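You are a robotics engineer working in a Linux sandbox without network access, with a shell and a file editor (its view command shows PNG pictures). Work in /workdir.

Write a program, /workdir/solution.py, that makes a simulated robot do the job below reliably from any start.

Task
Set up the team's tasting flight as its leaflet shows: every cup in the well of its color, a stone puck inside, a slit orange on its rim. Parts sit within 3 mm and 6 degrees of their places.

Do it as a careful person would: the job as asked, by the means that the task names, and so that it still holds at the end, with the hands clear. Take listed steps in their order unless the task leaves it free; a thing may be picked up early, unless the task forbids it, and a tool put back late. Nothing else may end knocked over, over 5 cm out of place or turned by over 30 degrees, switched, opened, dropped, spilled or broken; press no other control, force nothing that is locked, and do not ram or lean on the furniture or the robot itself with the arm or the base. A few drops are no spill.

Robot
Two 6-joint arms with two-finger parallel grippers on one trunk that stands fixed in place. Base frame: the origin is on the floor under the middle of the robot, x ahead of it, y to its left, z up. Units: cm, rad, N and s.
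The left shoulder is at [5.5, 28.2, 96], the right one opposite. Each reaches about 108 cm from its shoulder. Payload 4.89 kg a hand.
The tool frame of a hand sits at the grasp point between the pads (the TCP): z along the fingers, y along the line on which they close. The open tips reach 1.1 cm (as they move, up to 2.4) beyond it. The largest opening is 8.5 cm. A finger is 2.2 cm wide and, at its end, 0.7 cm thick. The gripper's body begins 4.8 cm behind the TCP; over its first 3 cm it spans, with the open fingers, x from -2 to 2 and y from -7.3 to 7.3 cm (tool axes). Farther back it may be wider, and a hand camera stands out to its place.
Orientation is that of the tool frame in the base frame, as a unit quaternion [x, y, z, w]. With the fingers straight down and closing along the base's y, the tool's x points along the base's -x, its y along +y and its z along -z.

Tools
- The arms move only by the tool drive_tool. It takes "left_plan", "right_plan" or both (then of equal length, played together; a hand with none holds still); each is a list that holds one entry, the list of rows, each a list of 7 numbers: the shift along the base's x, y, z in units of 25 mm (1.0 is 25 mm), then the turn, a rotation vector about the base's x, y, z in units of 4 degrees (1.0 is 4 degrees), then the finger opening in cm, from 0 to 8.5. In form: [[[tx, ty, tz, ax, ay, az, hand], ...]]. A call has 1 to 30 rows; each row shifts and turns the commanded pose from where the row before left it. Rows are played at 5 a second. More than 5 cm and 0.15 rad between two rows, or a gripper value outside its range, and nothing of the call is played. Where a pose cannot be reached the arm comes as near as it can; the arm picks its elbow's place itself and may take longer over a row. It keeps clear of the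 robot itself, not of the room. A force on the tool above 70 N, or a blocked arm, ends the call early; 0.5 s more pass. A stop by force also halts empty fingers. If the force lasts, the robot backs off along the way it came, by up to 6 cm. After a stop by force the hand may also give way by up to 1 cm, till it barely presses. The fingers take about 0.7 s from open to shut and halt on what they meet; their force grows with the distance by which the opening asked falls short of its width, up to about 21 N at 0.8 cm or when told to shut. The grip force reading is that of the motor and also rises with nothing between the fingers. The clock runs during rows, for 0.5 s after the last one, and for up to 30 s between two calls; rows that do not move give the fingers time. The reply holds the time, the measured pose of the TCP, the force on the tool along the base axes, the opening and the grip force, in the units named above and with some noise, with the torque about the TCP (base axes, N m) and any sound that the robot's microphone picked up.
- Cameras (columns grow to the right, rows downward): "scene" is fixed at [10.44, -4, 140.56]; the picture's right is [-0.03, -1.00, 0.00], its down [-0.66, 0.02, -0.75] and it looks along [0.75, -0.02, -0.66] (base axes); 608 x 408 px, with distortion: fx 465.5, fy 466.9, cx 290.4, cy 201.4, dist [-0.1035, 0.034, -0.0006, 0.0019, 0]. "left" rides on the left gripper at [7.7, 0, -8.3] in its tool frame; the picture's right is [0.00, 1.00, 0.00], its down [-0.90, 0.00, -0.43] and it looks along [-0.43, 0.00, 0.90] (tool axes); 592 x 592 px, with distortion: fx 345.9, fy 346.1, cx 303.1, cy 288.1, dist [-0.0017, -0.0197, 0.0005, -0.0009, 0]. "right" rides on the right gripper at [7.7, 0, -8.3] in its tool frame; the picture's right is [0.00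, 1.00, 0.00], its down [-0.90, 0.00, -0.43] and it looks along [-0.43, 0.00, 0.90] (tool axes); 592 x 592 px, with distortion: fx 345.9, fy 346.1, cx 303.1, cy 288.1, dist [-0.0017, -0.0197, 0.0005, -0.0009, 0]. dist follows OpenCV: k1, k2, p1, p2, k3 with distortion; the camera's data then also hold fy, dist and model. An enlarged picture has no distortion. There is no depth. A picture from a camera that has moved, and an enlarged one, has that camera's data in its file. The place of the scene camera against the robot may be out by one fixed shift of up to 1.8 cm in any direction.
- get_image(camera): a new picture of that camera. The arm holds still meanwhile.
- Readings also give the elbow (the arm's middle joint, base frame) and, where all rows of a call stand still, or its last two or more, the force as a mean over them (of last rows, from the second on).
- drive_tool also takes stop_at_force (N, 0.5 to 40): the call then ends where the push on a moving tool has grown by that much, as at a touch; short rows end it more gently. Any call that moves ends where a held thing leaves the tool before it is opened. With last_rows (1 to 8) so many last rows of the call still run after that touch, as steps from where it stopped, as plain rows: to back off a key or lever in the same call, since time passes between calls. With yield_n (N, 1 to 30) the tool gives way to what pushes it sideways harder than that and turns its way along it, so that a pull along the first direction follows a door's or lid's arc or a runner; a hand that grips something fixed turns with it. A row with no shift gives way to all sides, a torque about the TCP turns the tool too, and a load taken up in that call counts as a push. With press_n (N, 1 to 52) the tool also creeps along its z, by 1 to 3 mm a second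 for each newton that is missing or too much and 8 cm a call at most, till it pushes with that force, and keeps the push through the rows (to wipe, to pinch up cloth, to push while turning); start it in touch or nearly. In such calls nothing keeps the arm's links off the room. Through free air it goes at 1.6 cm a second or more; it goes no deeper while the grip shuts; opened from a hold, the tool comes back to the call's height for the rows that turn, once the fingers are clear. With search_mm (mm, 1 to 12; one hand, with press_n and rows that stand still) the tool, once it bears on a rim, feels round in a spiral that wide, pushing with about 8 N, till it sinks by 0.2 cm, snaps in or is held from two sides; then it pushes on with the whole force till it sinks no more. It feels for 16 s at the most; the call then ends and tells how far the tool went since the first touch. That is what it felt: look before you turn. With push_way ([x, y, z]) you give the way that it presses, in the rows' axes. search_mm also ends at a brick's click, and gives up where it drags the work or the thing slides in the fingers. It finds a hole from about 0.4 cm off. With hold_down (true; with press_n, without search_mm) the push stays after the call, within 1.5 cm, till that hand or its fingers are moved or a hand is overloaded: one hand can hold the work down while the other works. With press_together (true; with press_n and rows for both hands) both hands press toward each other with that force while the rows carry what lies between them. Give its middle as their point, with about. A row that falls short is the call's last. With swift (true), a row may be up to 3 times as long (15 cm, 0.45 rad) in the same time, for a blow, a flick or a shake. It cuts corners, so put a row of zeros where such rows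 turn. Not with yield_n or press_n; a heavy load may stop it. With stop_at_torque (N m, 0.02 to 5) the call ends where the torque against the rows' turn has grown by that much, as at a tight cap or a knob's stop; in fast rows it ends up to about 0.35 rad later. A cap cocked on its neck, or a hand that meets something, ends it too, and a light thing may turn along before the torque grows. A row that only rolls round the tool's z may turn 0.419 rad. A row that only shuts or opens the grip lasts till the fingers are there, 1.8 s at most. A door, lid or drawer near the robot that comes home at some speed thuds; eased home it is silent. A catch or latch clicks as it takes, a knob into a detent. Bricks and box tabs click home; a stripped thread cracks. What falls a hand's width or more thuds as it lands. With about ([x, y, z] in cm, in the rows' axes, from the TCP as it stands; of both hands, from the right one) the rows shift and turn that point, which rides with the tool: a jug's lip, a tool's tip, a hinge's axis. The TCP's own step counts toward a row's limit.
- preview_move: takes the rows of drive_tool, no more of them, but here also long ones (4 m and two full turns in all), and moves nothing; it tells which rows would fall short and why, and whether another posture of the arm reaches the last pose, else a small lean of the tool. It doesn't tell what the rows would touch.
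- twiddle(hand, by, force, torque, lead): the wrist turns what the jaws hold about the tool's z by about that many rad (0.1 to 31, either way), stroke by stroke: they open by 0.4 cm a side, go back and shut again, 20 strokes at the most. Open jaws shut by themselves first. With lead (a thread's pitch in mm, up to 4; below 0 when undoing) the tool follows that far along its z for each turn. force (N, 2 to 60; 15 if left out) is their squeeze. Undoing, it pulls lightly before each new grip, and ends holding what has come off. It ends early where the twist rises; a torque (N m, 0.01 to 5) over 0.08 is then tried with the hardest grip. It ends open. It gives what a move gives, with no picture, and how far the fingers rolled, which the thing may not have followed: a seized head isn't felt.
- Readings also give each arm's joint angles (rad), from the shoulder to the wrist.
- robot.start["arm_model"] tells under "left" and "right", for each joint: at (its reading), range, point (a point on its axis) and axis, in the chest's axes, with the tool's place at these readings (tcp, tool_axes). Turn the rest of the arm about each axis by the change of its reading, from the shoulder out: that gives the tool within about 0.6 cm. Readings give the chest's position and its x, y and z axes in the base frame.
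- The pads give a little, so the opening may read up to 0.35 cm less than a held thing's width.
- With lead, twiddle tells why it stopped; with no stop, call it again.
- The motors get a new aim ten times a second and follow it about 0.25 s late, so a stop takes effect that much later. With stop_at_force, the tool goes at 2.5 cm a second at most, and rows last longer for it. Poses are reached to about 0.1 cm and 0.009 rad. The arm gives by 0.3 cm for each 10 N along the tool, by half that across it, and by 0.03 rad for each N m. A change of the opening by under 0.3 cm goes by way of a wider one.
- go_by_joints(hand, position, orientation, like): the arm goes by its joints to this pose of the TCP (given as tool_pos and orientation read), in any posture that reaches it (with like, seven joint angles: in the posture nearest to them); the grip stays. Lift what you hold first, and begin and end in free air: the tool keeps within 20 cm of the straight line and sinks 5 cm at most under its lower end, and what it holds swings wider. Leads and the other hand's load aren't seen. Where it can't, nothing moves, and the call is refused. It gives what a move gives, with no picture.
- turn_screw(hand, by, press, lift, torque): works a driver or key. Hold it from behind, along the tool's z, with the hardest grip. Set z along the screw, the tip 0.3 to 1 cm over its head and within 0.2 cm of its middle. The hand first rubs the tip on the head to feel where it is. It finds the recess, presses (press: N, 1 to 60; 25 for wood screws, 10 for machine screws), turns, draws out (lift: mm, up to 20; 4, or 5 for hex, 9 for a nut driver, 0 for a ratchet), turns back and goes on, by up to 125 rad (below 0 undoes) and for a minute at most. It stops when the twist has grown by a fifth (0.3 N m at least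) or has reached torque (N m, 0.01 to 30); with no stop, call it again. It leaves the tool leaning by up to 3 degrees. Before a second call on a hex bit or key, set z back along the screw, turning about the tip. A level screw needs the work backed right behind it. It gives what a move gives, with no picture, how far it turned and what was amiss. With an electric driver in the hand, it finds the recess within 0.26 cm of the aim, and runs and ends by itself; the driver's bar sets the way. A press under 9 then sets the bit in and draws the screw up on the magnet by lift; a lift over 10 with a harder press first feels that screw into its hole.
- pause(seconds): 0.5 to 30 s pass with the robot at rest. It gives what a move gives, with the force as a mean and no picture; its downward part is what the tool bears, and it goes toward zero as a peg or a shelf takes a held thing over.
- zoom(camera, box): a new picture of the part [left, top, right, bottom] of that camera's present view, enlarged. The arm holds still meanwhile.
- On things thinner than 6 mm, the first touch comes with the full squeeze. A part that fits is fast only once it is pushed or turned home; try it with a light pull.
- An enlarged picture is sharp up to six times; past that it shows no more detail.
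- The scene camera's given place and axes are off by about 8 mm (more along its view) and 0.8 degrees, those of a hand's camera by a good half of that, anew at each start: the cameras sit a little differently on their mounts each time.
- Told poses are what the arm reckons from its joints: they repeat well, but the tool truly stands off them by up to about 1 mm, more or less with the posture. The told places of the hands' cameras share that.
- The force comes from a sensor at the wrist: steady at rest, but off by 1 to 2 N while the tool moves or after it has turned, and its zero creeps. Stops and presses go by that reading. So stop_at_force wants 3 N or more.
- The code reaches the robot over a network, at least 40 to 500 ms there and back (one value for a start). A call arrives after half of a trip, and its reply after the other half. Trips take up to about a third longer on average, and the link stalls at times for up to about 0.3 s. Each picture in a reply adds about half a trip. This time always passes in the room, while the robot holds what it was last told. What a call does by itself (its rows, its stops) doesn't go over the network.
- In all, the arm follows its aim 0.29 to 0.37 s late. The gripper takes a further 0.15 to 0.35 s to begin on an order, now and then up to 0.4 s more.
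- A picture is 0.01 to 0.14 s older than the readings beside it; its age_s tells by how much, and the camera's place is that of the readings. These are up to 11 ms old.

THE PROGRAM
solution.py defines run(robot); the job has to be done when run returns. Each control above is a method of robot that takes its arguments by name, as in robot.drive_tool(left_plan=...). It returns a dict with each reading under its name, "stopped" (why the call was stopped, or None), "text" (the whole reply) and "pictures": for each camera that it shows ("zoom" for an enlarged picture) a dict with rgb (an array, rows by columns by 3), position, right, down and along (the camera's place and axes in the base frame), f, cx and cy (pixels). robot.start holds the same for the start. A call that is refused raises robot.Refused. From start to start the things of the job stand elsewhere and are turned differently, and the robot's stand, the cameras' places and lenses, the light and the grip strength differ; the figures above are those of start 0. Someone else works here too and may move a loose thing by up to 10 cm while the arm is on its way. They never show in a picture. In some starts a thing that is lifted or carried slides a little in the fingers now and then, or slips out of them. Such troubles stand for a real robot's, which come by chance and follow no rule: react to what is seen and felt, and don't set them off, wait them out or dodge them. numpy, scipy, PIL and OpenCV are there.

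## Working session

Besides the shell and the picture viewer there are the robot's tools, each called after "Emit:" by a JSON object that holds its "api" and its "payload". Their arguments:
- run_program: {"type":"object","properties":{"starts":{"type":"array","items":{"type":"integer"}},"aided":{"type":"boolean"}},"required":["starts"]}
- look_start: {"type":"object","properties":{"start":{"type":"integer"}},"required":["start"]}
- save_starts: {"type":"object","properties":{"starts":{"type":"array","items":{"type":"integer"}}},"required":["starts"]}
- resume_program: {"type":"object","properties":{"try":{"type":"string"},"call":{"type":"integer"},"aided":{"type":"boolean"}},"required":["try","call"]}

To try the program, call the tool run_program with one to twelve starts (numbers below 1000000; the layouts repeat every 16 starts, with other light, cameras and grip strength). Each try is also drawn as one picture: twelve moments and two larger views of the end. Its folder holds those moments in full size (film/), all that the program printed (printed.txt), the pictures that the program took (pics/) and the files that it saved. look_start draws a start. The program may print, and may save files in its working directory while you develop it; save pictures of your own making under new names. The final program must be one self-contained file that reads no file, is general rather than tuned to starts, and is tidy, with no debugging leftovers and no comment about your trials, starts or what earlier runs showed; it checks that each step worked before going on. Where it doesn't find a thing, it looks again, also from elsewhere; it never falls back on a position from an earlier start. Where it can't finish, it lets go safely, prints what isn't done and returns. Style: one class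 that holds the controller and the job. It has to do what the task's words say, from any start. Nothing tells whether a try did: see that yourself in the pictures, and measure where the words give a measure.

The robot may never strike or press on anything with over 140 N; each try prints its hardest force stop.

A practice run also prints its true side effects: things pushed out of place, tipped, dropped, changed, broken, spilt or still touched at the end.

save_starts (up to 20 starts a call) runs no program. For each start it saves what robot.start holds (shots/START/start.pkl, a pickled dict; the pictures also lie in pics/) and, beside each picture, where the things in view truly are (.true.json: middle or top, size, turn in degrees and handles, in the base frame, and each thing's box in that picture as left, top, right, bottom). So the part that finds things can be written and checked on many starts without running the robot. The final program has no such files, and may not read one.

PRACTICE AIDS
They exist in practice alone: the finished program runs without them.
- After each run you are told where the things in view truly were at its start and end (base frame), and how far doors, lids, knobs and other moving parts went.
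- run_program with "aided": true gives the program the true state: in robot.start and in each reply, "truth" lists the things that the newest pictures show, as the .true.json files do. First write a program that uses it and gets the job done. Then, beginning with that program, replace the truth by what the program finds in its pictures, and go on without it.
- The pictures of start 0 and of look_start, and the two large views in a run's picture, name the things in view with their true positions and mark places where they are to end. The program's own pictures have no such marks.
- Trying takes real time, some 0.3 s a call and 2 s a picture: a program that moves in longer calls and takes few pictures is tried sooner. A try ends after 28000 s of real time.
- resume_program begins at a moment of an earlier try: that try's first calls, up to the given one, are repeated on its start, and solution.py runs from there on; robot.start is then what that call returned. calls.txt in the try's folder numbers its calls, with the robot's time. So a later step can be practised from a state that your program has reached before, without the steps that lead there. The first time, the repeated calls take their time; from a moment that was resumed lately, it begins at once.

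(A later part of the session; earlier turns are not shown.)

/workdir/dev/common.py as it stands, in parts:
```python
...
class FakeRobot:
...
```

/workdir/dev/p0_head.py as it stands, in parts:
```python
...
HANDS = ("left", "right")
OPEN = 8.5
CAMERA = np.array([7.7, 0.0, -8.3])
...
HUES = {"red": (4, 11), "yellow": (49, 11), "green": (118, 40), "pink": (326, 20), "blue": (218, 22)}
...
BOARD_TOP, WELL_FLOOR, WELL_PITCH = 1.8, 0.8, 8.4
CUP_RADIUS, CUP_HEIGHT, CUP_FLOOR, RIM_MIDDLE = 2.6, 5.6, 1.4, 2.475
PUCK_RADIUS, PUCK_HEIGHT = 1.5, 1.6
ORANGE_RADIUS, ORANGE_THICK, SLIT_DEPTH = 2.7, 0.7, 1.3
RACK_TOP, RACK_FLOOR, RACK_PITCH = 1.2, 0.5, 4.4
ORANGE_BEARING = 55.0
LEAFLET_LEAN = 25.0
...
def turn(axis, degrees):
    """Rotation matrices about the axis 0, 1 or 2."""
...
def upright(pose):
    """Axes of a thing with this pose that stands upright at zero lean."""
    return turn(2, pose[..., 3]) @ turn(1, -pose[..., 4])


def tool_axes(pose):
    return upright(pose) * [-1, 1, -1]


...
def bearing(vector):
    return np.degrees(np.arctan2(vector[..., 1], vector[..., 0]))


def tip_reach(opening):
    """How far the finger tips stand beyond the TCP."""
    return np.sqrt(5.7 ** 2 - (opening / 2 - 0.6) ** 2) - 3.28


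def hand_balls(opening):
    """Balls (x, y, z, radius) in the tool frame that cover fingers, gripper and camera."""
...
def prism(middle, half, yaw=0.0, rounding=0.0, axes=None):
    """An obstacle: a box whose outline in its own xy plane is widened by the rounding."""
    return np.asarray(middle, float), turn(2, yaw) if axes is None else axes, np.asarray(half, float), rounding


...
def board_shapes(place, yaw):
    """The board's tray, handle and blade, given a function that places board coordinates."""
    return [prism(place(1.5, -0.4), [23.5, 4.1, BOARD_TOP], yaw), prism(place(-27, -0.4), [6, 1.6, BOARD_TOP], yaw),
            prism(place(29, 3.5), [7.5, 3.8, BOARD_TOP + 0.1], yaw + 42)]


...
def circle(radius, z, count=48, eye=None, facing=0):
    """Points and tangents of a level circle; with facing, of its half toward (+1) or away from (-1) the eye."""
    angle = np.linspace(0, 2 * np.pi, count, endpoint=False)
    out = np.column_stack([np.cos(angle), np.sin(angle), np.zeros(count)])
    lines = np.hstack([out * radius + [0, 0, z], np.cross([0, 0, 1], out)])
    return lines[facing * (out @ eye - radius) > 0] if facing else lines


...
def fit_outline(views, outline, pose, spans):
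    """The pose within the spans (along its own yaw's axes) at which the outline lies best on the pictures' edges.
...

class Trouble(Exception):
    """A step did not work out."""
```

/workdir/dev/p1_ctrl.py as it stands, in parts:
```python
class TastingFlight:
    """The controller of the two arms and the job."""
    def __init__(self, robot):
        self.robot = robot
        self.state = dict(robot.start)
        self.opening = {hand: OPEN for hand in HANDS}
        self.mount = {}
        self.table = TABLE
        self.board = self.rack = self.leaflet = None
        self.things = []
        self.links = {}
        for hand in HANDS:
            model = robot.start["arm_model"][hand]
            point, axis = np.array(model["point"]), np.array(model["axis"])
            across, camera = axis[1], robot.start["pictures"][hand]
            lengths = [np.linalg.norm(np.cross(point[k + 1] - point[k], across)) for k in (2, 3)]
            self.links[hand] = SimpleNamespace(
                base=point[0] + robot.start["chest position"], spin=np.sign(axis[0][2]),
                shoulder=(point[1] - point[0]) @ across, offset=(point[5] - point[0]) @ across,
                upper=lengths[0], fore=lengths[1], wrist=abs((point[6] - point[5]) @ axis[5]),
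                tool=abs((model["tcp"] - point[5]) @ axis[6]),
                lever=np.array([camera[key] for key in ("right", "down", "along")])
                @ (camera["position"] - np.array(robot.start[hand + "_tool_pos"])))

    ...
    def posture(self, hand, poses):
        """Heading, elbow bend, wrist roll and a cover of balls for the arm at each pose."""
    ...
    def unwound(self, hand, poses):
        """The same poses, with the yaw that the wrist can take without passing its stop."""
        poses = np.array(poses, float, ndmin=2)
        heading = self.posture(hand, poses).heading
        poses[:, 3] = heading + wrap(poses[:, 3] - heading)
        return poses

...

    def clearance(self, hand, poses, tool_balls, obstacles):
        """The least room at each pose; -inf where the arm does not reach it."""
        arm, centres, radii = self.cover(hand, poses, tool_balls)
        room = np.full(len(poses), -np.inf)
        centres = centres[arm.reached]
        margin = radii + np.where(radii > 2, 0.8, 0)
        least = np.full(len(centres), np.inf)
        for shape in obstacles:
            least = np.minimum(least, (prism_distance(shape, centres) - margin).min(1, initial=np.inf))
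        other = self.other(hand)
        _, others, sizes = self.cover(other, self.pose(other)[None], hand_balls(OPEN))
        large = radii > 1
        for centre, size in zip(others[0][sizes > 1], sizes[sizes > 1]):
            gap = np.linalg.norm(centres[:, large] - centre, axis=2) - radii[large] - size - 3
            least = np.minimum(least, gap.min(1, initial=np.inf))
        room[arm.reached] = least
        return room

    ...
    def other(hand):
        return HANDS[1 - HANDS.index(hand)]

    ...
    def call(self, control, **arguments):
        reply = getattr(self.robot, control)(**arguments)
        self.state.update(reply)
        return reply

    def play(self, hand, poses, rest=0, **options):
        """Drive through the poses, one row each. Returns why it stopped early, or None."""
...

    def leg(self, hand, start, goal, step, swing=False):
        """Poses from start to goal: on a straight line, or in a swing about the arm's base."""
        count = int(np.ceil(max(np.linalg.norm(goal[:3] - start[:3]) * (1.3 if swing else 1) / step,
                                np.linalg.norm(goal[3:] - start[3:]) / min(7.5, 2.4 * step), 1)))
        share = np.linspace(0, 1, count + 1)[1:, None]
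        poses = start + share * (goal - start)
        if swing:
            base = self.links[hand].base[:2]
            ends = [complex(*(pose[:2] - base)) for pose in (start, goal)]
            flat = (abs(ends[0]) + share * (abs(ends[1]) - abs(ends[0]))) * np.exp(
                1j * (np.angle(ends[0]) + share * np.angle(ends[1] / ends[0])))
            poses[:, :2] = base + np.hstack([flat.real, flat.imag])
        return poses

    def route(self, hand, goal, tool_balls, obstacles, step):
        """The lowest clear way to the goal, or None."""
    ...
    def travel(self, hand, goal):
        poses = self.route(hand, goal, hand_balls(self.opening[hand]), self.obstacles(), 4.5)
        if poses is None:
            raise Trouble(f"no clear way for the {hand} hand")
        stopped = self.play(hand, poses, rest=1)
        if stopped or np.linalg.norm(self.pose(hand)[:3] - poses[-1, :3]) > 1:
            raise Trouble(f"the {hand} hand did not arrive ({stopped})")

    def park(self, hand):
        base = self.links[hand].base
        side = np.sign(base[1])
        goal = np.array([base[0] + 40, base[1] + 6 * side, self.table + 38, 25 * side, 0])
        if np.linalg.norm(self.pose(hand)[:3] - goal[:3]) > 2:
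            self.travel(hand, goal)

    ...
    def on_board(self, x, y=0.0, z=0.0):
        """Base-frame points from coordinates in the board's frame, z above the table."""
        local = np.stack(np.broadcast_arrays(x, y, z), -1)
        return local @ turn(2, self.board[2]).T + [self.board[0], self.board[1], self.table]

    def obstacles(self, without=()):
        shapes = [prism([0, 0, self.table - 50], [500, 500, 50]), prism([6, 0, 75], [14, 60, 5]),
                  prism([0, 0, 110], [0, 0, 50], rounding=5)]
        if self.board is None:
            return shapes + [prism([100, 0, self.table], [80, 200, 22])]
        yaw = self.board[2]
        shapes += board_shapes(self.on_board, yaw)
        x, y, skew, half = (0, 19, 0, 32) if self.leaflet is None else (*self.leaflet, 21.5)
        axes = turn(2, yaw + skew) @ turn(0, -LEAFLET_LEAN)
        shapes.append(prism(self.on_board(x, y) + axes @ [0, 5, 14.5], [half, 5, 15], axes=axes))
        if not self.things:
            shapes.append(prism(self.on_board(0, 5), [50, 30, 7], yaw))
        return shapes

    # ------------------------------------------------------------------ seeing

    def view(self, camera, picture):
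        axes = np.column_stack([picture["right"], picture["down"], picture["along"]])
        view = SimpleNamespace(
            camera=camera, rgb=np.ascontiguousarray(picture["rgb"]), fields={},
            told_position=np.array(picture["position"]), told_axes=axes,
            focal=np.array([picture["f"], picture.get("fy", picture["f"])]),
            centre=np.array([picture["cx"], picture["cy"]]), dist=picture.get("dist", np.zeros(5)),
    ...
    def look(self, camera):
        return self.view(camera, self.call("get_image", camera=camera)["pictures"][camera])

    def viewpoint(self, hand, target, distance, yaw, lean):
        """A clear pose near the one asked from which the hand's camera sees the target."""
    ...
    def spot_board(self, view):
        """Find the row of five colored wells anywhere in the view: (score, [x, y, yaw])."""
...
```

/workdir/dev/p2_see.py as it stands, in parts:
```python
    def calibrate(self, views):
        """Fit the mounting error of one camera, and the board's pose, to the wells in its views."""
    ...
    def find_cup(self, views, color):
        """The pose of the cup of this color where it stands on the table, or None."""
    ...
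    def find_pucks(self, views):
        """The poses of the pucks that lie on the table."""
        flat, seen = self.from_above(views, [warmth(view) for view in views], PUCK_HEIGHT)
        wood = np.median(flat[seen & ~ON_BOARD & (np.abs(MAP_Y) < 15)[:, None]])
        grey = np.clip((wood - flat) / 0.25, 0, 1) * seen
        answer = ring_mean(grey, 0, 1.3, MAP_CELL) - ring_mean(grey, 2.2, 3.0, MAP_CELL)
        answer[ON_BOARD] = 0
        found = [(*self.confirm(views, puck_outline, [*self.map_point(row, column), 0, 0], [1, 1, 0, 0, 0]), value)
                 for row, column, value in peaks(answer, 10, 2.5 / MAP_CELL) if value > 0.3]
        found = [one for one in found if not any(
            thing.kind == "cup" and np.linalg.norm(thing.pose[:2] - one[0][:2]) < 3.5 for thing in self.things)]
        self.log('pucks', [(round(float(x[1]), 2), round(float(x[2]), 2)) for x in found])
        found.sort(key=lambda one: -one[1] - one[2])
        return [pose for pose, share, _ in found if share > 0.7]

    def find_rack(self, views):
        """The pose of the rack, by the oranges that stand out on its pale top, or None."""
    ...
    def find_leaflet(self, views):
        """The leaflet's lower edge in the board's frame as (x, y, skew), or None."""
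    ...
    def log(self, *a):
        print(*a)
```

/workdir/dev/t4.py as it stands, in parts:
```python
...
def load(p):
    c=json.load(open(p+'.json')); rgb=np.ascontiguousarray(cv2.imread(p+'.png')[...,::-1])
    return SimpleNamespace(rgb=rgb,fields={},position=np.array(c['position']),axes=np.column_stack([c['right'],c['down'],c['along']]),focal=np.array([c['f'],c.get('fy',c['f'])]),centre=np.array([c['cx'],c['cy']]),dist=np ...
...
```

```bash
cd /workdir && df -h . | tail -1 && cat runs/008_start4/calls.txt | head -12 && python3 - <<'E'
import pickle
d=pickle.load(open('runs/008_start4/survey.pkl','rb'))
print(d['start'].keys()); print(d['views'][1].state.keys()); print(d['truth'][2][:2])
E
```

```text
/dev/vda        252G  1.8G   80G   3% /
1 3.2 s drive_tool
2 5.5 s drive_tool
3 5.8 s get_image
4 9.7 s drive_tool
5 10.0 s get_image
6 12.8 s drive_tool
7 13.1 s get_image
8 15.6 s drive_tool
9 16.0 s get_image
10 19.5 s drive_tool
11 19.8 s get_image
12 23.3 s drive_tool
dict_keys(['stopped', 'text', 'time_s', 'left_tool_pos', 'left_orientation', 'left_force', 'left_ft_torque', 'left_finger_gap', 'left_grasp_force', 'left_joint angles', 'left_elbow', 'right_tool_pos', 'right_orientation', 'right_force', 'right_ft_torque', 'right_finger_gap', 'right_grasp_force', 'right_joint angles', 'right_elbow', 'chest position', 'chest axes', 'truth', 'pictures', 'arm_model'])
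dict_keys(['stopped', 'time_s', 'left_tool_pos', 'left_orientation', 'left_force', 'left_ft_torque', 'left_finger_gap', 'left_grasp_force', 'left_joint angles', 'left_elbow', 'right_tool_pos', 'right_orientation', 'right_force', 'right_ft_torque', 'right_finger_gap', 'right_grasp_force', 'right_joint angles', 'right_elbow', 'chest position', 'chest axes', "left joints allow a turn about the tool's z of", "right joints allow a turn about the tool's z of", 'taken'])
[{'name': 'red tasting cup', 'centre': [83.7, -4.3, 76.8], 'size': [5.2, 5.2, 5.6], 'yaw': 13.0, 'tilt': 0, 'foot_top_z': [74.0, 79.6]}, {'name': 'chilling stone puck', 'centre': [48.5, 17.4, 74.8], 'size': [3.0, 3.0, 1.6], 'yaw': -43.0, 'tilt': 0, 'foot_top_z': [74.0, 75.6]}]
```

```bash
cd /workdir && python3 - <<'E'
s=open('dev/p0_head.py').read()
s=s.replace('''class Trouble(Exception):''','''# For each kind of part: its outline, its shape (half length, half thickness, rounding, height), the opening
# that goes round it and the one that lets it go, the leans of the hand that suit it, and the angle from the
# tool's z at which the camera is to see it and its place.
KINDS = {
    "cup": SimpleNamespace(outline=cup_outline, shape=(0, 0, CUP_RADIUS, CUP_HEIGHT), wide=8.5, loose=6.9,
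                           leans=(0, 10, -10, 20, -20, -30, -38, -45, -52), sight=12),
    "puck": SimpleNamespace(outline=puck_outline, shape=(0, 0, PUCK_RADIUS, PUCK_HEIGHT), wide=5.4, loose=4.2,
                            leans=(0, 8, -8, 16, -16, 24, -24, -32), sight=12),
    "orange": SimpleNamespace(outline=racked_outline, shape=(ORANGE_RADIUS, ORANGE_THICK / 2, 0, ORANGE_RADIUS),
                              wide=2.8, loose=2.4, leans=(0, 6, -6, 12, -12, 18, -18, 24, -24), sight=4)}
TIP_HEIGHT = 0.45


def width_of(kind):
    return 2 * sum(KINDS[kind].shape[1:3])


def planned_grip(kind, lean):
    """The pose of a part in the frame of the leaning hand that holds it upright."""
    corner = 1.1 * abs(np.sin(np.radians(lean)))
    height, bite = {"cup": (4.3, 2.06), "puck": (TIP_HEIGHT + 0.55 + corner, 0.55),
                    "orange": (SLIT_DEPTH + 0.85, 0.55)}[kind]
    return np.array([*([0, 0, bite - tip_reach(width_of(kind))] - height * turn(1, lean)[:, 2]), 0, -lean])


def grip_of(hand_pose, pose):
    return np.concatenate([(pose[:3] - hand_pose[:3]) @ upright(hand_pose), pose[3:] - hand_pose[3:]])


def carried(hand_pose, grip):
    """The pose of the part in a hand with this pose."""
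    return np.concatenate([hand_pose[:3] + upright(hand_pose) @ grip[:3], hand_pose[3:] + grip[3:]])


def holding(poses, grip):
    """The poses of the hand that give the part these poses."""
    poses = np.array(poses, float)
    poses[..., 3:] -= grip[3:]
    poses[..., :3] -= upright(poses) @ grip[:3]
    return poses


def held_balls(kind, grip):
    """Balls in the tool frame that outline a held part."""
    length, thickness, rounding, height = KINDS[kind].shape
    ring = circle(1, 0, 8)[:, :3] * [length + rounding - 0.3, thickness + rounding - 0.3, 0]
    points = grip[:3] + np.vstack([ring + [0, 0, 0.3], ring + [0, 0, height - 0.3]]) @ upright(grip).T
    return np.column_stack([points * [-1, 1, -1], np.full(len(points), 0.3)])


def shape_of(part):
    length, thickness, rounding, height = KINDS[part.kind].shape
    axes = upright(part.pose)
    return prism(part.pose[:3] + axes[:, 2] * height / 2, [length, thickness, height / 2], rounding=rounding, axes=axes)


class Trouble(Exception):''')
open('dev/p0_head.py','w').write(s)

s=open('dev/p1_ctrl.py').read()
s=s.replace("        self.things = []\n","        self.parts = []\n        self.load = {hand: None for hand in HANDS}\n")
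a=s.index('    def obstacles(self'); b=s.index('    # ------------------------------------------------------------------ seeing')
s=s[:a]+'''    def fixtures(self):
        """The obstacles that are no work: table, robot's stand and leaflet."""
        shapes = [prism([0, 0, self.table - 50], [500, 500, 50]), prism([6, 0, 75], [14, 60, 5]),
                  prism([0, 0, 110], [0, 0, 50], rounding=5)]
        if self.board is None:
            return shapes + [prism([100, 0, self.table], [80, 200, 22])]
        x, y, skew, half = (0, 19, 0, 32) if self.leaflet is None else (*self.leaflet, 21.5)
        axes = turn(2, self.board[2] + skew) @ turn(0, -LEAFLET_LEAN)
        return shapes + [prism(self.on_board(x, y) + axes @ [0, 5, 14.5], [half, 5, 15], axes=axes)]

    def ceiling(self):
        """The height over which nothing of the kit stands, wherever it is."""
        tops = [part.pose[2] + KINDS[part.kind].shape[3] for part in self.parts]
        return max([self.table + WELL_FLOOR + CUP_HEIGHT] + tops)

    def obstacles(self):
        """What a traveling hand keeps clear of."""
        return self.fixtures() + [prism([100, 0, self.ceiling() - 50], [80, 200, 50])]

'''+s[b:]
s=s.replace('''        poses = self.route(hand, goal, hand_balls(self.opening[hand]), self.obstacles(), 4.5)
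''','''        balls, load = hand_balls(self.state[hand + "_finger_gap"]), self.load[hand]
        if load:
            balls = np.vstack([balls, held_balls(load.kind, load.grip)])
        poses = self.route(hand, goal, balls, self.obstacles(), 3.5 if load else 4.5)
''')
s=s.replace('''    def leg(self, hand''','''    def set_fingers(self, hand, opening):
        self.opening[hand] = opening
        self.call("drive_tool", **{hand + "_plan": [[[0.0] * 6 + [float(opening)]] * 4]})

    def leg(self, hand''')
s=s.replace('''    def park(self, hand):''','''    def shift(self, hand, goal, step=1.5, **options):
        """Go straight to a pose nearby. Returns why it stopped early, or None."""
        goal = self.unwound(hand, goal)[0]
        return self.play(hand, self.leg(hand, self.pose(hand), goal, step), rest=1, **options)

    def settle(self, hand, goal, within):
        for _ in range(3):
            if np.linalg.norm(self.pose(hand)[:3] - goal[:3]) > within:
                self.shift(hand, goal)

    def lower(self, hand, goal, slow=0.0, force=4.0):
        """Go down to the goal, the last `slow` cm gently, till a touch. Returns how far above the goal it ended."""
        goal, start = self.unwound(hand, goal)[0], self.pose(hand)
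        above = goal + [0, 0, np.clip(start[2] - goal[2], 0, slow), 0, 0]
        poses = np.vstack([self.leg(hand, start, above, 0.5), self.leg(hand, above, goal, 0.1)])
        self.play(hand, poses, rest=1, stop_at_force=force)
        return self.pose(hand)[2] - goal[2]

    def rise(self, hand, height):
        goal = self.pose(hand)
        goal[2] = max(goal[2], height)
        return self.shift(hand, goal)

    def park(self, hand):''')
open('dev/p1_ctrl.py','w').write(s)
s=open('dev/p2_see.py').read()
s=s.replace('thing.kind == "cup" and np.linalg.norm(thing.pose[:2] - one[0][:2]) < 3.5 for thing in self.things','part.kind == "cup" and np.linalg.norm(part.pose[:2] - one[0][:2]) < 3.5 for part in self.parts')
s=s.replace("        print(*a)\n","        pass\n")
open('dev/p2_see.py','w').write(s)
E
sed -i 's/f\.things/f.parts/' dev/t5.py
cat > dev/p3_job.py <<'E'

    def tour(self, hand, stations):
        """The views of one hand's camera from stations (x, y, distance, yaw, lean) over the board's frame."""
        self.park(self.other(hand))
        self.opening[hand] = OPEN
        views = []
        for x, y, distance, yaw, lean in stations:
            pose = self.viewpoint(hand, self.on_board(x, y), distance, yaw, lean)
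            if pose is not None:
                self.travel(hand, pose)
                views.append(self.look(hand))
        return views

    def survey(self):
        """Look the whole work place over, calibrate the cameras, and list the loose parts."""
        for hand in HANDS:
            self.park(hand)
        scene = self.look("scene")
        self.board = self.spot_board(scene)[1]
        views = [scene]
        for hand in HANDS:
            stations = [(x, 4, 42, self.board[2] + 90, -10) for x in (-15, 15)]
            heading = bearing(self.on_board(0) - self.links[hand].base)
            if hand not in self.mount:
                stations += [(0, 0, 26, heading + roll, lean) for roll, lean in ((80, 0), (0, 15), (-80, 0))]
            found = self.tour(hand, stations)
            if hand not in self.mount:
                self.calibrate(found)
            views += found
        if "scene" not in self.mount:
            self.calibrate([scene])
        self.take_stock(views)

    def take_stock(self, views):
        self.parts = [part for part in self.parts if part.well is not None]
        self.leaflet = self.find_leaflet(views) or self.leaflet
        for well, color in enumerate(HUES):
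            pose = None if self.placed("cup", well) else self.find_cup(views, color)
            if pose is not None:
                self.parts.append(SimpleNamespace(kind="cup", pose=pose, color=color, well=None))
        self.parts += [SimpleNamespace(kind="puck", pose=pose, well=None) for pose in self.find_pucks(views)]
        self.rack = self.find_rack(views)
        for slot in range(5) if self.rack is not None else ():
            pose = carried(self.rack, np.array([0, (slot - 2) * RACK_PITCH, RACK_FLOOR, 0, 0]))
            self.parts.append(SimpleNamespace(kind="orange", pose=pose, well=None))

    # ------------------------------------------------------------------ planning

    def placed(self, kind, well):
        return next((part for part in self.parts if part.kind == kind and part.well == well), None)

    def place_of(self, kind, well):
        """The pose in which a part is let go."""
        if kind == "cup":
            return np.array([*self.on_board((well - 2) * WELL_PITCH, 0, WELL_FLOOR), 0, 0])
        rim = self.placed("cup", well).pose[:3] + [0, 0, CUP_HEIGHT]
        if kind == "puck":
            return np.array([*rim[:2], rim[2] + 0.2 - TIP_HEIGHT, 0, 0])
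        yaw = self.board[2] + ORANGE_BEARING
        return np.array([*(rim + turn(2, yaw) @ [RIM_MIDDLE, 0, -SLIT_DEPTH]), yaw, 0])

    def hover(self, poses, grip):
        """The poses of the hand that would hold the part at carrying height over these poses."""
        poses = np.array(poses, float)
        poses[..., 2] = self.ceiling() + 1.0
        return holding(poses, grip)

    def lookout(self, kind, poses, grip):
        """The poses of the hand at carrying height from which its camera sees these poses past a held part."""
        hands = self.hover(poses, grip)
        axes, angle = tool_axes(hands), KINDS[kind].sight + 0.2 * max(grip[4], 0)
        eye, ray = hands[..., :3] + axes @ CAMERA, axes @ turn(1, -angle)[:, 2]
        target = poses[..., :3] + [0, 0, 1]
        hands[..., :3] += target - eye - ray * (target - eye)[..., 2:] / ray[..., 2:]
        return hands

    def effort(self, hand, part, poses, grip, opening):
        """How awkward it is for the hand to have the part at each of these poses; inf where it cannot be done."""
        low, high = holding(poses, grip), self.hover(poses, grip)
        way = np.vstack([low + share * (high - low) for share in (0, 0.15, 0.4, 1)]
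                        + [self.lookout(part.kind, poses, grip)])
        near = [one for one in self.parts if one is not part and np.linalg.norm(one.pose[:2] - poses[0, :2]) < 25]
        below = [one for one in near if np.linalg.norm(one.pose[:2] - poses[0, :2]) < 2.7]
        supports = self.fixtures()[:1] + [shape_of(one) for one in below]
        others = self.fixtures()[1:] + [shape_of(one) for one in near if all(one is not two for two in below)]
        others += board_shapes(self.on_board, self.board[2])
        if self.rack is not None:
            others.append(prism(self.rack[:3], [3.5, 11.5, RACK_TOP], self.rack[3]))
        balls = hand_balls(opening)
        room = self.clearance(hand, way, balls, others, False).reshape(5, -1).min(0)
        rests = self.clearance(hand, low, hand_balls(width_of(part.kind)), supports, False) < 0
        arm = self.posture(hand, way)
        bend = arm.bend.reshape(5, -1).min(0)
        cost = 3 * np.clip(1.6 - room, 0, 2) ** 2 + 0.05 * np.maximum(32 - bend, 0) + 0.02 * abs(grip[4])
        return np.where((room < 0.25) | rests | (bend < 12), np.inf, cost), arm.roll[:len(poses)]

    def plan(self, part, goal):
        """The least awkward way to take the part and to put it at the goal, or None."""
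        kind, plans = KINDS[part.kind], []
        turns = np.outer(np.arange(0, 360, 180 if part.kind == "orange" else 10), [0, 0, 0, 1, 0])
        for lean, hand in itertools.product(kind.leans, HANDS):
            if plans and min(plan.cost for plan in plans) < 0.04 * abs(lean):
                break
            grip = planned_grip(part.kind, lean)
            taking, roll = self.effort(hand, part, part.pose + turns, grip, kind.wide)
            putting, end_roll = self.effort(hand, part, goal + turns, grip, kind.loose)
            costs = (taking[:, None] + putting + 0.002 * np.abs(roll[:, None] - end_roll)
                     + 0.001 * (np.abs(roll[:, None]) + np.abs(end_roll)))
            first, last = np.unravel_index(costs.argmin(), costs.shape)
            if np.isfinite(costs[first, last]):
                plans.append(SimpleNamespace(hand=hand, grip=grip, cost=costs[first, last],
                                             start=part.pose + turns[first], goal=goal + turns[last]))
        return min(plans, key=lambda plan: plan.cost, default=None)

    # ------------------------------------------------------------------ the job

    def sight(self, view, outline, pose, spans, what):
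        pose, share, seen = fit_outline([view], outline, pose, spans)
        if share < 0.6 or seen < 0.3:
            raise Trouble(f"the {what} is not where it was")
        return pose

    def take(self, part, plan):
        hand, kind = plan.hand, KINDS[part.kind]
        spin = 8 * (part.kind == "orange")
        self.park(self.other(hand))
        self.opening[hand] = kind.wide
        self.travel(hand, self.lookout(part.kind, plan.start, plan.grip))
        part.pose = self.sight(self.look(hand), kind.outline, plan.start, [1, 1, 0, spin, 0], part.kind)
        self.shift(hand, self.hover(part.pose, plan.grip), 2.5)
        if self.lower(hand, holding(part.pose, plan.grip)) > 0.25:
            raise Trouble(f"the hand met something over the {part.kind}")
        before = self.sight(self.look(hand), kind.outline, part.pose, [0.6, 0.6, 0, 0, 0], part.kind)
        self.set_fingers(hand, max(width_of(part.kind) - 1.2, 0))
        if not self.holds(hand, part):
            raise Trouble(f"the fingers missed the {part.kind}")
        after = fit_outline([self.look(hand)], kind.outline, before, [0.4, 0.4, 0, 0, 0])
        part.grip = grip_of(self.pose(hand), part.pose) * [1, 0, 1, 0, 1]
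        self.load[hand] = part
        self.rise(hand, self.hover(part.pose, part.grip)[2])

    def holds(self, hand, part):
        return -0.45 < self.state[hand + "_finger_gap"] - width_of(part.kind) < 0.3

    def put(self, part, plan, well):
        hand, kind, goal = plan.hand, KINDS[part.kind], plan.goal.copy()
        self.travel(hand, self.lookout(part.kind, goal, part.grip))
        if not self.holds(hand, part):
            raise Trouble(f"the {part.kind} slipped out")
        view = self.look(hand)
        outline = orange_outline if part.kind == "orange" else kind.outline
        held = fit_outline([view], outline, carried(self.pose(hand), part.grip), [0.6, 0, 0.8, 0, 12])
        if part.kind == "cup":
            goal[:2] = self.sight(view, well_outline, [*goal[:2], self.table, 0, 0], [1, 1, 0, 0, 0], "well")[:2]
        else:
            cup = self.placed("cup", well)
            cup.pose = self.sight(view, rim_outline, cup.pose, [0.8, 0.8, 0, 0, 0], "cup")
            goal[:3] = self.place_of(part.kind, well)[:3]
        above = self.hover(goal, part.grip)
        self.shift(hand, above, 2.0)
        self.settle(hand, above, 0.03)
        beyond = {"cup": 0.3, "puck": 0.0, "orange": 0.4}[part.kind]
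        slow = {"cup": 1.7, "puck": 0.5, "orange": 2.1}[part.kind]
        left = self.lower(hand, holding(goal, part.grip) - [0, 0, beyond, 0, 0], slow) - beyond
        self.log("left", left)
        self.look(hand)
        self.set_fingers(hand, kind.loose)
        self.load[hand] = None
        part.well, part.pose = well, goal
        if part.kind == "puck":
            part.pose[2] = self.placed("cup", well).pose[2] + CUP_FLOOR
        self.rise(hand, above[2] + 1.5)
        fit_outline([self.look(hand)], outline, part.pose, [0.8, 0.8, 0, 0, 0])

    def fetch(self, kind, well):
        goal = self.place_of(kind, well)
        loose = [part for part in self.parts if part.kind == kind and part.well is None
                 and (kind != "cup" or part.color == list(HUES)[well])]
        for part in sorted(loose, key=lambda part: np.linalg.norm(part.pose[:2] - goal[:2])):
            plan = self.plan(part, goal)
            if plan:
                self.take(part, plan)
                self.put(part, plan, well)
                return
        raise Trouble(f"no {kind} can be taken")

    def work(self):
        self.survey()
        for kind, well in itertools.product(KINDS, range(5)):
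            for _ in range(2):
                try:
                    self.fetch(kind, well)
                    break
                except Trouble as trouble:
                    print(kind, well, trouble)
                    for hand in HANDS:
                        if self.load[hand] and self.holds(hand, self.load[hand]):
                            return
                        self.load[hand] = None
                        self.set_fingers(hand, max(self.opening[hand], KINDS[kind].loose))
                        self.rise(hand, self.table + 14)
                    self.survey()
            else:
                return
        for hand in HANDS:
            self.park(hand)
E
python3 - <<'E'
s=open('/workdir/dev/p1_ctrl.py').read()
s=s.replace("def clearance(self, hand, poses, tool_balls, obstacles):","def clearance(self, hand, poses, tool_balls, obstacles, with_other=True):")
s=s.replace("for centre, size in zip(others[0][sizes > 1], sizes[sizes > 1]):","for centre, size in zip(others[0][sizes > 1], sizes[sizes > 1]) if with_other else ():")
open('/workdir/dev/p1_ctrl.py','w').write(s)
E
cat > dev/t8.py <<'E'
# offline planner test on true layouts
from common import *
import json,time
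def layout(n):
    T={}
    for fn in glob.glob(f'/workdir/shots/{n}/pics/*.true.json')+glob.glob(f'/workdir/shots/{n+16}/pics/*.true.json'):
        d=json.load(open(fn)); d=d if isinstance(d,list) else d.get('things',d)
        for t in d:
            c=np.array(t.get('centre',t.get('middle')))
            if not any(k[0]==t['name'] and np.linalg.norm(np.array(k[1])-c)<1 for k in T): T[(t['name'],tuple(c))]=t
    return T
for n in map(int,sys.argv[1:]):
    st=pickle.load(open(f'/workdir/shots/{n}/start.pkl','rb')); f=TastingFlight(FakeRobot(st))
    st2=pickle.load(open(f'/workdir/shots/{n+16}/start.pkl','rb'))
    b=(f.spot_board(f.view('scene',st['pictures']['scene']))[1]+f.spot_board(f.view('scene',st2['pictures']['scene']))[1])/2; b[2]=round(b[2]/45)*45
    T=layout(n); f.board=b
    for (name,c),t in T.items():
        if 'board' in name and b[2]==-45: f.board=np.array([c[0]-3.4,c[1]+0.0,-45]); 
    for (name,c),t in T.items():
        if 'cup' in name: f.parts.append(SimpleNamespace(kind='cup',pose=np.array([*c[:2],74,0,0.]),color=name.split()[0],well=None))
        if 'puck' in name: f.parts.append(SimpleNamespace(kind='puck',pose=np.array([*c[:2],74,0,0.]),well=None))
        if 'wheel' in name: f.parts.append(SimpleNamespace(kind='orange',pose=np.array([*c[:2],74.5,t['yaw']+(90 if t['size'][0]<1 else 0),0.]),well=None))
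        if 'flight leaflet' in name:
            q=(np.array([*c[:2],0])-[*f.board[:2],0])@turn(2,f.board[2]); f.leaflet=(q[0],q[1]-7.5,0)
    O=np.array([p.pose for p in f.parts if p.kind=='orange']); f.rack=np.array([*O[:,:2].mean(0),74,O[0,3],0])
    out=[];t0=time.time()
    for kind,well in itertools.product(KINDS,range(5)):
        goal=f.place_of(kind,well); plan=None
        loose=[p for p in f.parts if p.kind==kind and p.well is None and (kind!='cup' or p.color==list(HUES)[well])]
        for p in sorted(loose,key=lambda p:np.linalg.norm(p.pose[:2]-goal[:2])):
            plan=f.plan(p,goal)
            if plan: break
        out.append(f'{plan.hand[0]}{-plan.grip[4]:.0f}:{plan.cost:.1f}' if plan else 'NONE')
        p.well=well; p.pose=goal.copy()
        if kind=='puck': p.pose[2]=76.2
    print(n,f.board,np.round(f.leaflet) if f.leaflet else None,' '.join(out),round(time.time()-t0))
E
python3 dev/t8.py $(seq 0 7) > /tmp/a.txt & python3 dev/t8.py $(seq 8 15) > /tmp/b.txt; wait; cat /tmp/a.txt /tmp/b.txt
```

```text
0 [ 74.3  -9.7 -45. ] [12. 26.  0.] r10:0.6 l-0:0.0 r20:0.9 r-0:0.2 r-0:0.1 r-0:0.0 r-0:0.0 r-0:0.0 r-0:0.1 r-0:0.0 r-0:1.5 r-0:1.5 r-0:1.4 r-0:1.4 r6:2.1 1
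1 [ 81.4  -2.6 -45. ] None l20:1.7 l-0:0.0 r-45:2.8 l20:2.6 r-30:1.6 r-0:0.0 l-0:0.0 r-0:0.1 r-0:0.2 r-8:0.6 r-0:1.7 r-0:1.7 r12:2.6 r18:3.2 r24:4.0 1
2 [ 71.75 -16.25 -45.  ] None r10:0.5 r10:4.3 r20:1.0 r10:2.1 r10:0.5 r-0:0.0 r-0:0.0 r-0:0.0 r-0:0.0 r-0:0.0 r-0:1.4 r-0:1.4 r-0:1.4 r-0:1.4 r-0:1.4 1
3 [ 80.75  -3.5  -45.  ] None r-0:0.0 l-52:6.8 r-45:2.8 l20:1.0 r-30:1.7 r-0:0.0 r-0:0.6 r-0:0.1 r-0:0.2 r-8:0.6 r-0:1.6 r-0:1.8 r6:2.4 r12:3.0 r24:3.8 1
4 [ 70.25 -13.75 -45.  ] None r10:0.4 l-0:0.0 r20:1.0 r-0:0.0 r10:3.5 r-0:0.0 r-0:0.0 r-0:0.0 r24:1.6 r-0:0.0 r-0:1.5 r-0:1.5 r-0:1.4 r-0:1.4 r-0:1.4 1
5 [ 74.3  -9.7 -45. ] None l-0:0.0 l-0:0.0 r-10:0.9 r10:0.4 r-0:0.0 r-0:0.0 r-0:0.0 r-0:0.0 r-0:0.0 r-0:0.0 r-0:1.5 r-0:1.5 r-0:1.4 r-0:1.4 r6:2.1 1
6 [ 70.8 -13.2 -45. ] None r-0:0.2 l-0:0.0 r10:0.7 r10:2.8 r-0:0.0 r-0:0.1 l-0:0.0 r8:0.4 r-0:0.1 r-0:0.0 r-0:1.5 r-0:1.4 r-0:1.4 r-0:1.4 r-0:1.4 1
7 [ 74.3  -9.7 -45. ] None r20:2.2 l-0:0.0 r-52:7.4 r-0:0.4 r10:1.0 l-0:0.0 r-0:0.0 r-0:0.0 r-0:0.3 r-0:0.0 r-0:1.5 r-0:1.4 r-0:1.4 r-0:1.4 r6:2.1 1
8 [ 76.   -10.75 -45.  ] None r10:0.5 r-0:0.0 r-30:1.8 r-0:0.1 r10:0.4 r-0:0.0 r-0:0.0 r-0:0.0 r-0:0.0 NONE r-0:1.4 r-0:1.4 r-0:1.4 r-0:1.7 r6:2.5 1
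9 [ 70.8 -13.2 -45. ] None r-0:0.1 NONE r20:1.0 r-0:0.0 r-0:0.0 l-0:0.0 r-0:0.0 r-0:0.1 l-32:5.4 r-0:0.0 r-0:1.5 r-0:1.4 r-0:1.4 r-0:1.4 r-0:1.4 1
10 [ 80.   -1.5 -90. ] None r20:0.9 l-0:0.1 r10:0.4 l20:0.9 r-0:0.1 l-0:0.0 l-0:0.0 l-8:0.6 r-0:0.2 l-16:1.0 l-0:1.4 l-0:1.7 r-0:1.6 r-0:1.4 r-0:1.4 1
11 [ 70.75 -14.   -45.  ] [-0. 29.  0.] r-10:0.7 l-0:0.0 r20:1.2 r-0:0.0 r-0:0.1 r-0:0.0 r-0:0.0 r-0:0.1 r-0:0.0 r-0:0.1 r-0:1.4 r-0:1.4 r-0:1.4 r-0:1.4 r-0:1.4 1
12 [ 77.8  -6.2 -45. ] [ 7. 26.  0.] l20:1.1 l-0:0.0 r20:1.1 r-10:0.7 r10:0.7 r-0:0.0 l-0:0.0 r-0:0.0 r-0:0.0 r-0:0.1 r-0:1.5 r-0:1.4 r-0:1.7 r6:2.2 r12:3.0 1
13 [ 74.3  -9.7 -45. ] None l-0:0.0 l-0:0.0 r20:1.0 r-0:0.1 r10:0.5 r-0:0.0 l-0:0.0 r-0:0.0 r-0:0.0 r-0:0.0 r-0:1.5 r-0:1.4 r-0:1.4 r-0:1.4 r6:2.1 1
14 [ 77.8  -6.2 -45. ] None r20:0.9 l10:0.6 r-30:1.6 r10:0.4 r20:0.9 r-0:0.0 r-0:0.0 r-0:0.0 r-0:0.0 r-0:0.1 r-0:1.4 r-0:1.4 r-0:1.7 r6:2.2 r12:3.0 1
15 [64.  45.5  0. ] [-1. 26.  0.] l-0:0.0 l-20:0.9 l-0:0.0 l-0:0.0 l-0:0.0 l-0:0.1 l-0:0.0 l-0:0.0 l-0:0.0 l-0:0.0 l-0:1.5 l-0:1.5 l-0:1.5 l-0:1.5 NONE 1
```

```bash
cd /workdir && cat > dev/x_dev.py <<'E'


# ---- development tail: tracing
import pickle, sys, time, traceback
np.set_printoptions(precision=2, suppress=True, linewidth=220)
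TRACE, DATA = [], dict(views={}, fits=[], truth={}, calls=[])
_fit = fit_outline


def fit_outline(views, outline, pose, spans):
    result = _fit(views, outline, pose, spans)
    caller = sys._getframe(1).f_code.co_name
    if caller not in ("calibrate", "confirm"):
        name = getattr(outline, "__name__", "?")
        DATA["fits"].append(([v.index for v in views], name, np.array(pose, float), spans, result))
        d = result[0] - pose
        d[:3] = d[:3] @ turn(2, pose[3])
        TRACE.append(f"  fit {views[0].index} {name[:-8]} {result[0]} d{d} {result[1]:.2f}/{result[2]:.2f}")
    return result


class Traced(TastingFlight):
    count = 0
    last = None

    def call(self, control, **arguments):
        reply = super().call(control, **arguments)
        self.count += 1
        hands = [h for h in HANDS if h + "_plan" in arguments]
        DATA["calls"].append((self.count, control, {k: v for k, v in reply.items() if k not in ("pictures", "truth")}))
        if reply.get("stopped"):
            TRACE.append(f"  call {self.count} STOP {reply['stopped']} " + " ".join(
                f"{self.pose(h)} F{np.array(reply[h + '_force'])} gap {reply[h + '_finger_gap']}" for h in hands))
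        if control == "get_image" and reply.get("truth"):
            DATA["truth"][self.count] = reply["truth"]
        return reply

    def view(self, camera, picture):
        view = super().view(camera, picture)
        view.index = self.count
        DATA["views"][self.count] = dict(
            camera=camera, state={k: v for k, v in self.state.items() if k.split("_")[0] in HANDS},
            picture={k: v for k, v in picture.items() if k != "rgb"})
        return view

    def log(self, *a):
        if a[0] not in ("cup", "pucks", "rack", "leaflet"):
            TRACE.append("  " + " ".join(f"{x:.2f}" if isinstance(x, float) else str(x) for x in a))

    def take(self, part, plan):
        TRACE.append(f"take {part.kind} call {self.count} t{self.state['time_s']:.0f} {plan.hand} lean {-plan.grip[4]:.0f} "
                     f"cost {plan.cost:.1f} {plan.start} -> {plan.goal}")
        return super().take(part, plan)

    def set_fingers(self, hand, opening):
        super().set_fingers(hand, opening)
        TRACE.append(f"  fingers {opening:.1f}: gap {self.state[hand + '_finger_gap']} grip {self.state[hand + '_grasp_force']} "
                     f"F{np.array(self.state[hand + '_force'])}")

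    def survey(self):
        super().survey()
        TRACE.append(f"survey done call {self.count} board {self.board} " + str([p.kind[0] for p in self.parts]))


def run(robot):
    flight = Traced(robot)
    try:
        flight.work()
    except Exception:
        print(traceback.format_exc()[-700:])
    print("calls", flight.count, "time", flight.state["time_s"])
    open("trace.txt", "w").write("\n".join(TRACE) + "\n")
    DATA.update(mount=flight.mount, board=flight.board, start=robot.start)
    pickle.dump(DATA, open("data.pkl", "wb"))
E
cat > dev/mk.sh <<'E'
#!/bin/sh
cd /workdir && cat dev/p[0-9]_*.py dev/${1:-x_dev}.py > solution.py && python3 -c "import ast;ast.parse(open('/workdir/solution.py').read())" && wc -l solution.py
E
chmod +x dev/mk.sh; dev/mk.sh
```

```text
1082 solution.py
```

Emit:
{"api": "run_program", "payload": {"starts": [0], "aided": true}}

```text
start 0: the program ran to its end; ended at 531 s after 300 calls; force stops 0; side effects: none; picture: runs/009_start0/film.png
truly, at the start (base frame, cm): red tasting cup middle [88.8, -3.8, 76.8], turned -42.0 degrees; chilling stone puck middle [50.0, -3.5, 74.8], turned 171.0 degrees; orange half-wheel middle [75.4, -32.5, 75.9], turned 46.0 degrees; yellow tasting cup middle [77.2, 21.4, 76.8], turned 43.0 degrees; chilling stone puck middle [53.2, -11.0, 74.8], turned 16.0 degrees; orange half-wheel middle [78.5, -35.6, 75.9], turned 46.0 degrees; green tasting cup middle [96.3, -9.1, 76.8], turned -104.0 degrees; chilling stone puck middle [71.4, -27.7, 74.8], turned 117.0 degrees; orange half-wheel middle [81.7, -38.7, 75.9], turned 46.0 degrees; pink tasting cup middle [77.1, 9.5, 76.8], turned 103.0 degrees; chilling stone puck middle [61.6, -18.7, 74.8], turned -47.0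 degrees; orange half-wheel middle [84.8, -41.8, 75.9], turned 46.0 degrees; blue tasting cup middle [81.9, 1.4, 76.8], turned -39.0 degrees; chilling stone puck middle [68.8, -16.4, 74.8], turned -161.0 degrees; orange half-wheel middle [88.0, -44.8, 75.9], turned 46.0 degrees; tasting flight leaflet middle [106.6, 5.7, 87.3], turned -40.0 degrees
truly, at the end (base frame, cm): red tasting cup middle [62.5, 1.3, 77.7], turned -30.0 degrees; chilling stone puck middle [61.9, 1.2, 77.1], turned 180.0 degrees; orange half-wheel middle [64.9, 1.7, 80.3], turned 10.0 degrees; yellow tasting cup middle [68.3, -4.6, 77.7], turned 23.0 degrees; chilling stone puck middle [86.1, -21.7, 77.1], turned -7.0 degrees; orange half-wheel middle [70.8, -4.1, 80.3], turned 10.0 degrees; green tasting cup middle [74.2, -10.7, 77.7], turned -114.0 degrees; chilling stone puck middle [80.5, -16.5, 77.1], turned 126.0 degrees; orange half-wheel middle [76.7, -10.1, 80.3], turned 10.0 degrees; pink tasting cup middle [80.3, -16.5, 77.7], turned 83.0 degrees; chilling stone puck middle [74.2, -10.9, 77.1], turned -45.0 degrees; orange half-wheel middle [82.7, -16.0, 80.3], turned 10.0 degrees; blue tasting cup middle [86.2, -22.5, 77.7], turned -49.0 degrees; chilling stone puck middle [68.2, -4.5, 77.1], turned -151.0 degrees; orange half-wheel middle [88.6, -22.0, 80.3], turned 10.0 degrees
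calls 300 time 531.1
```

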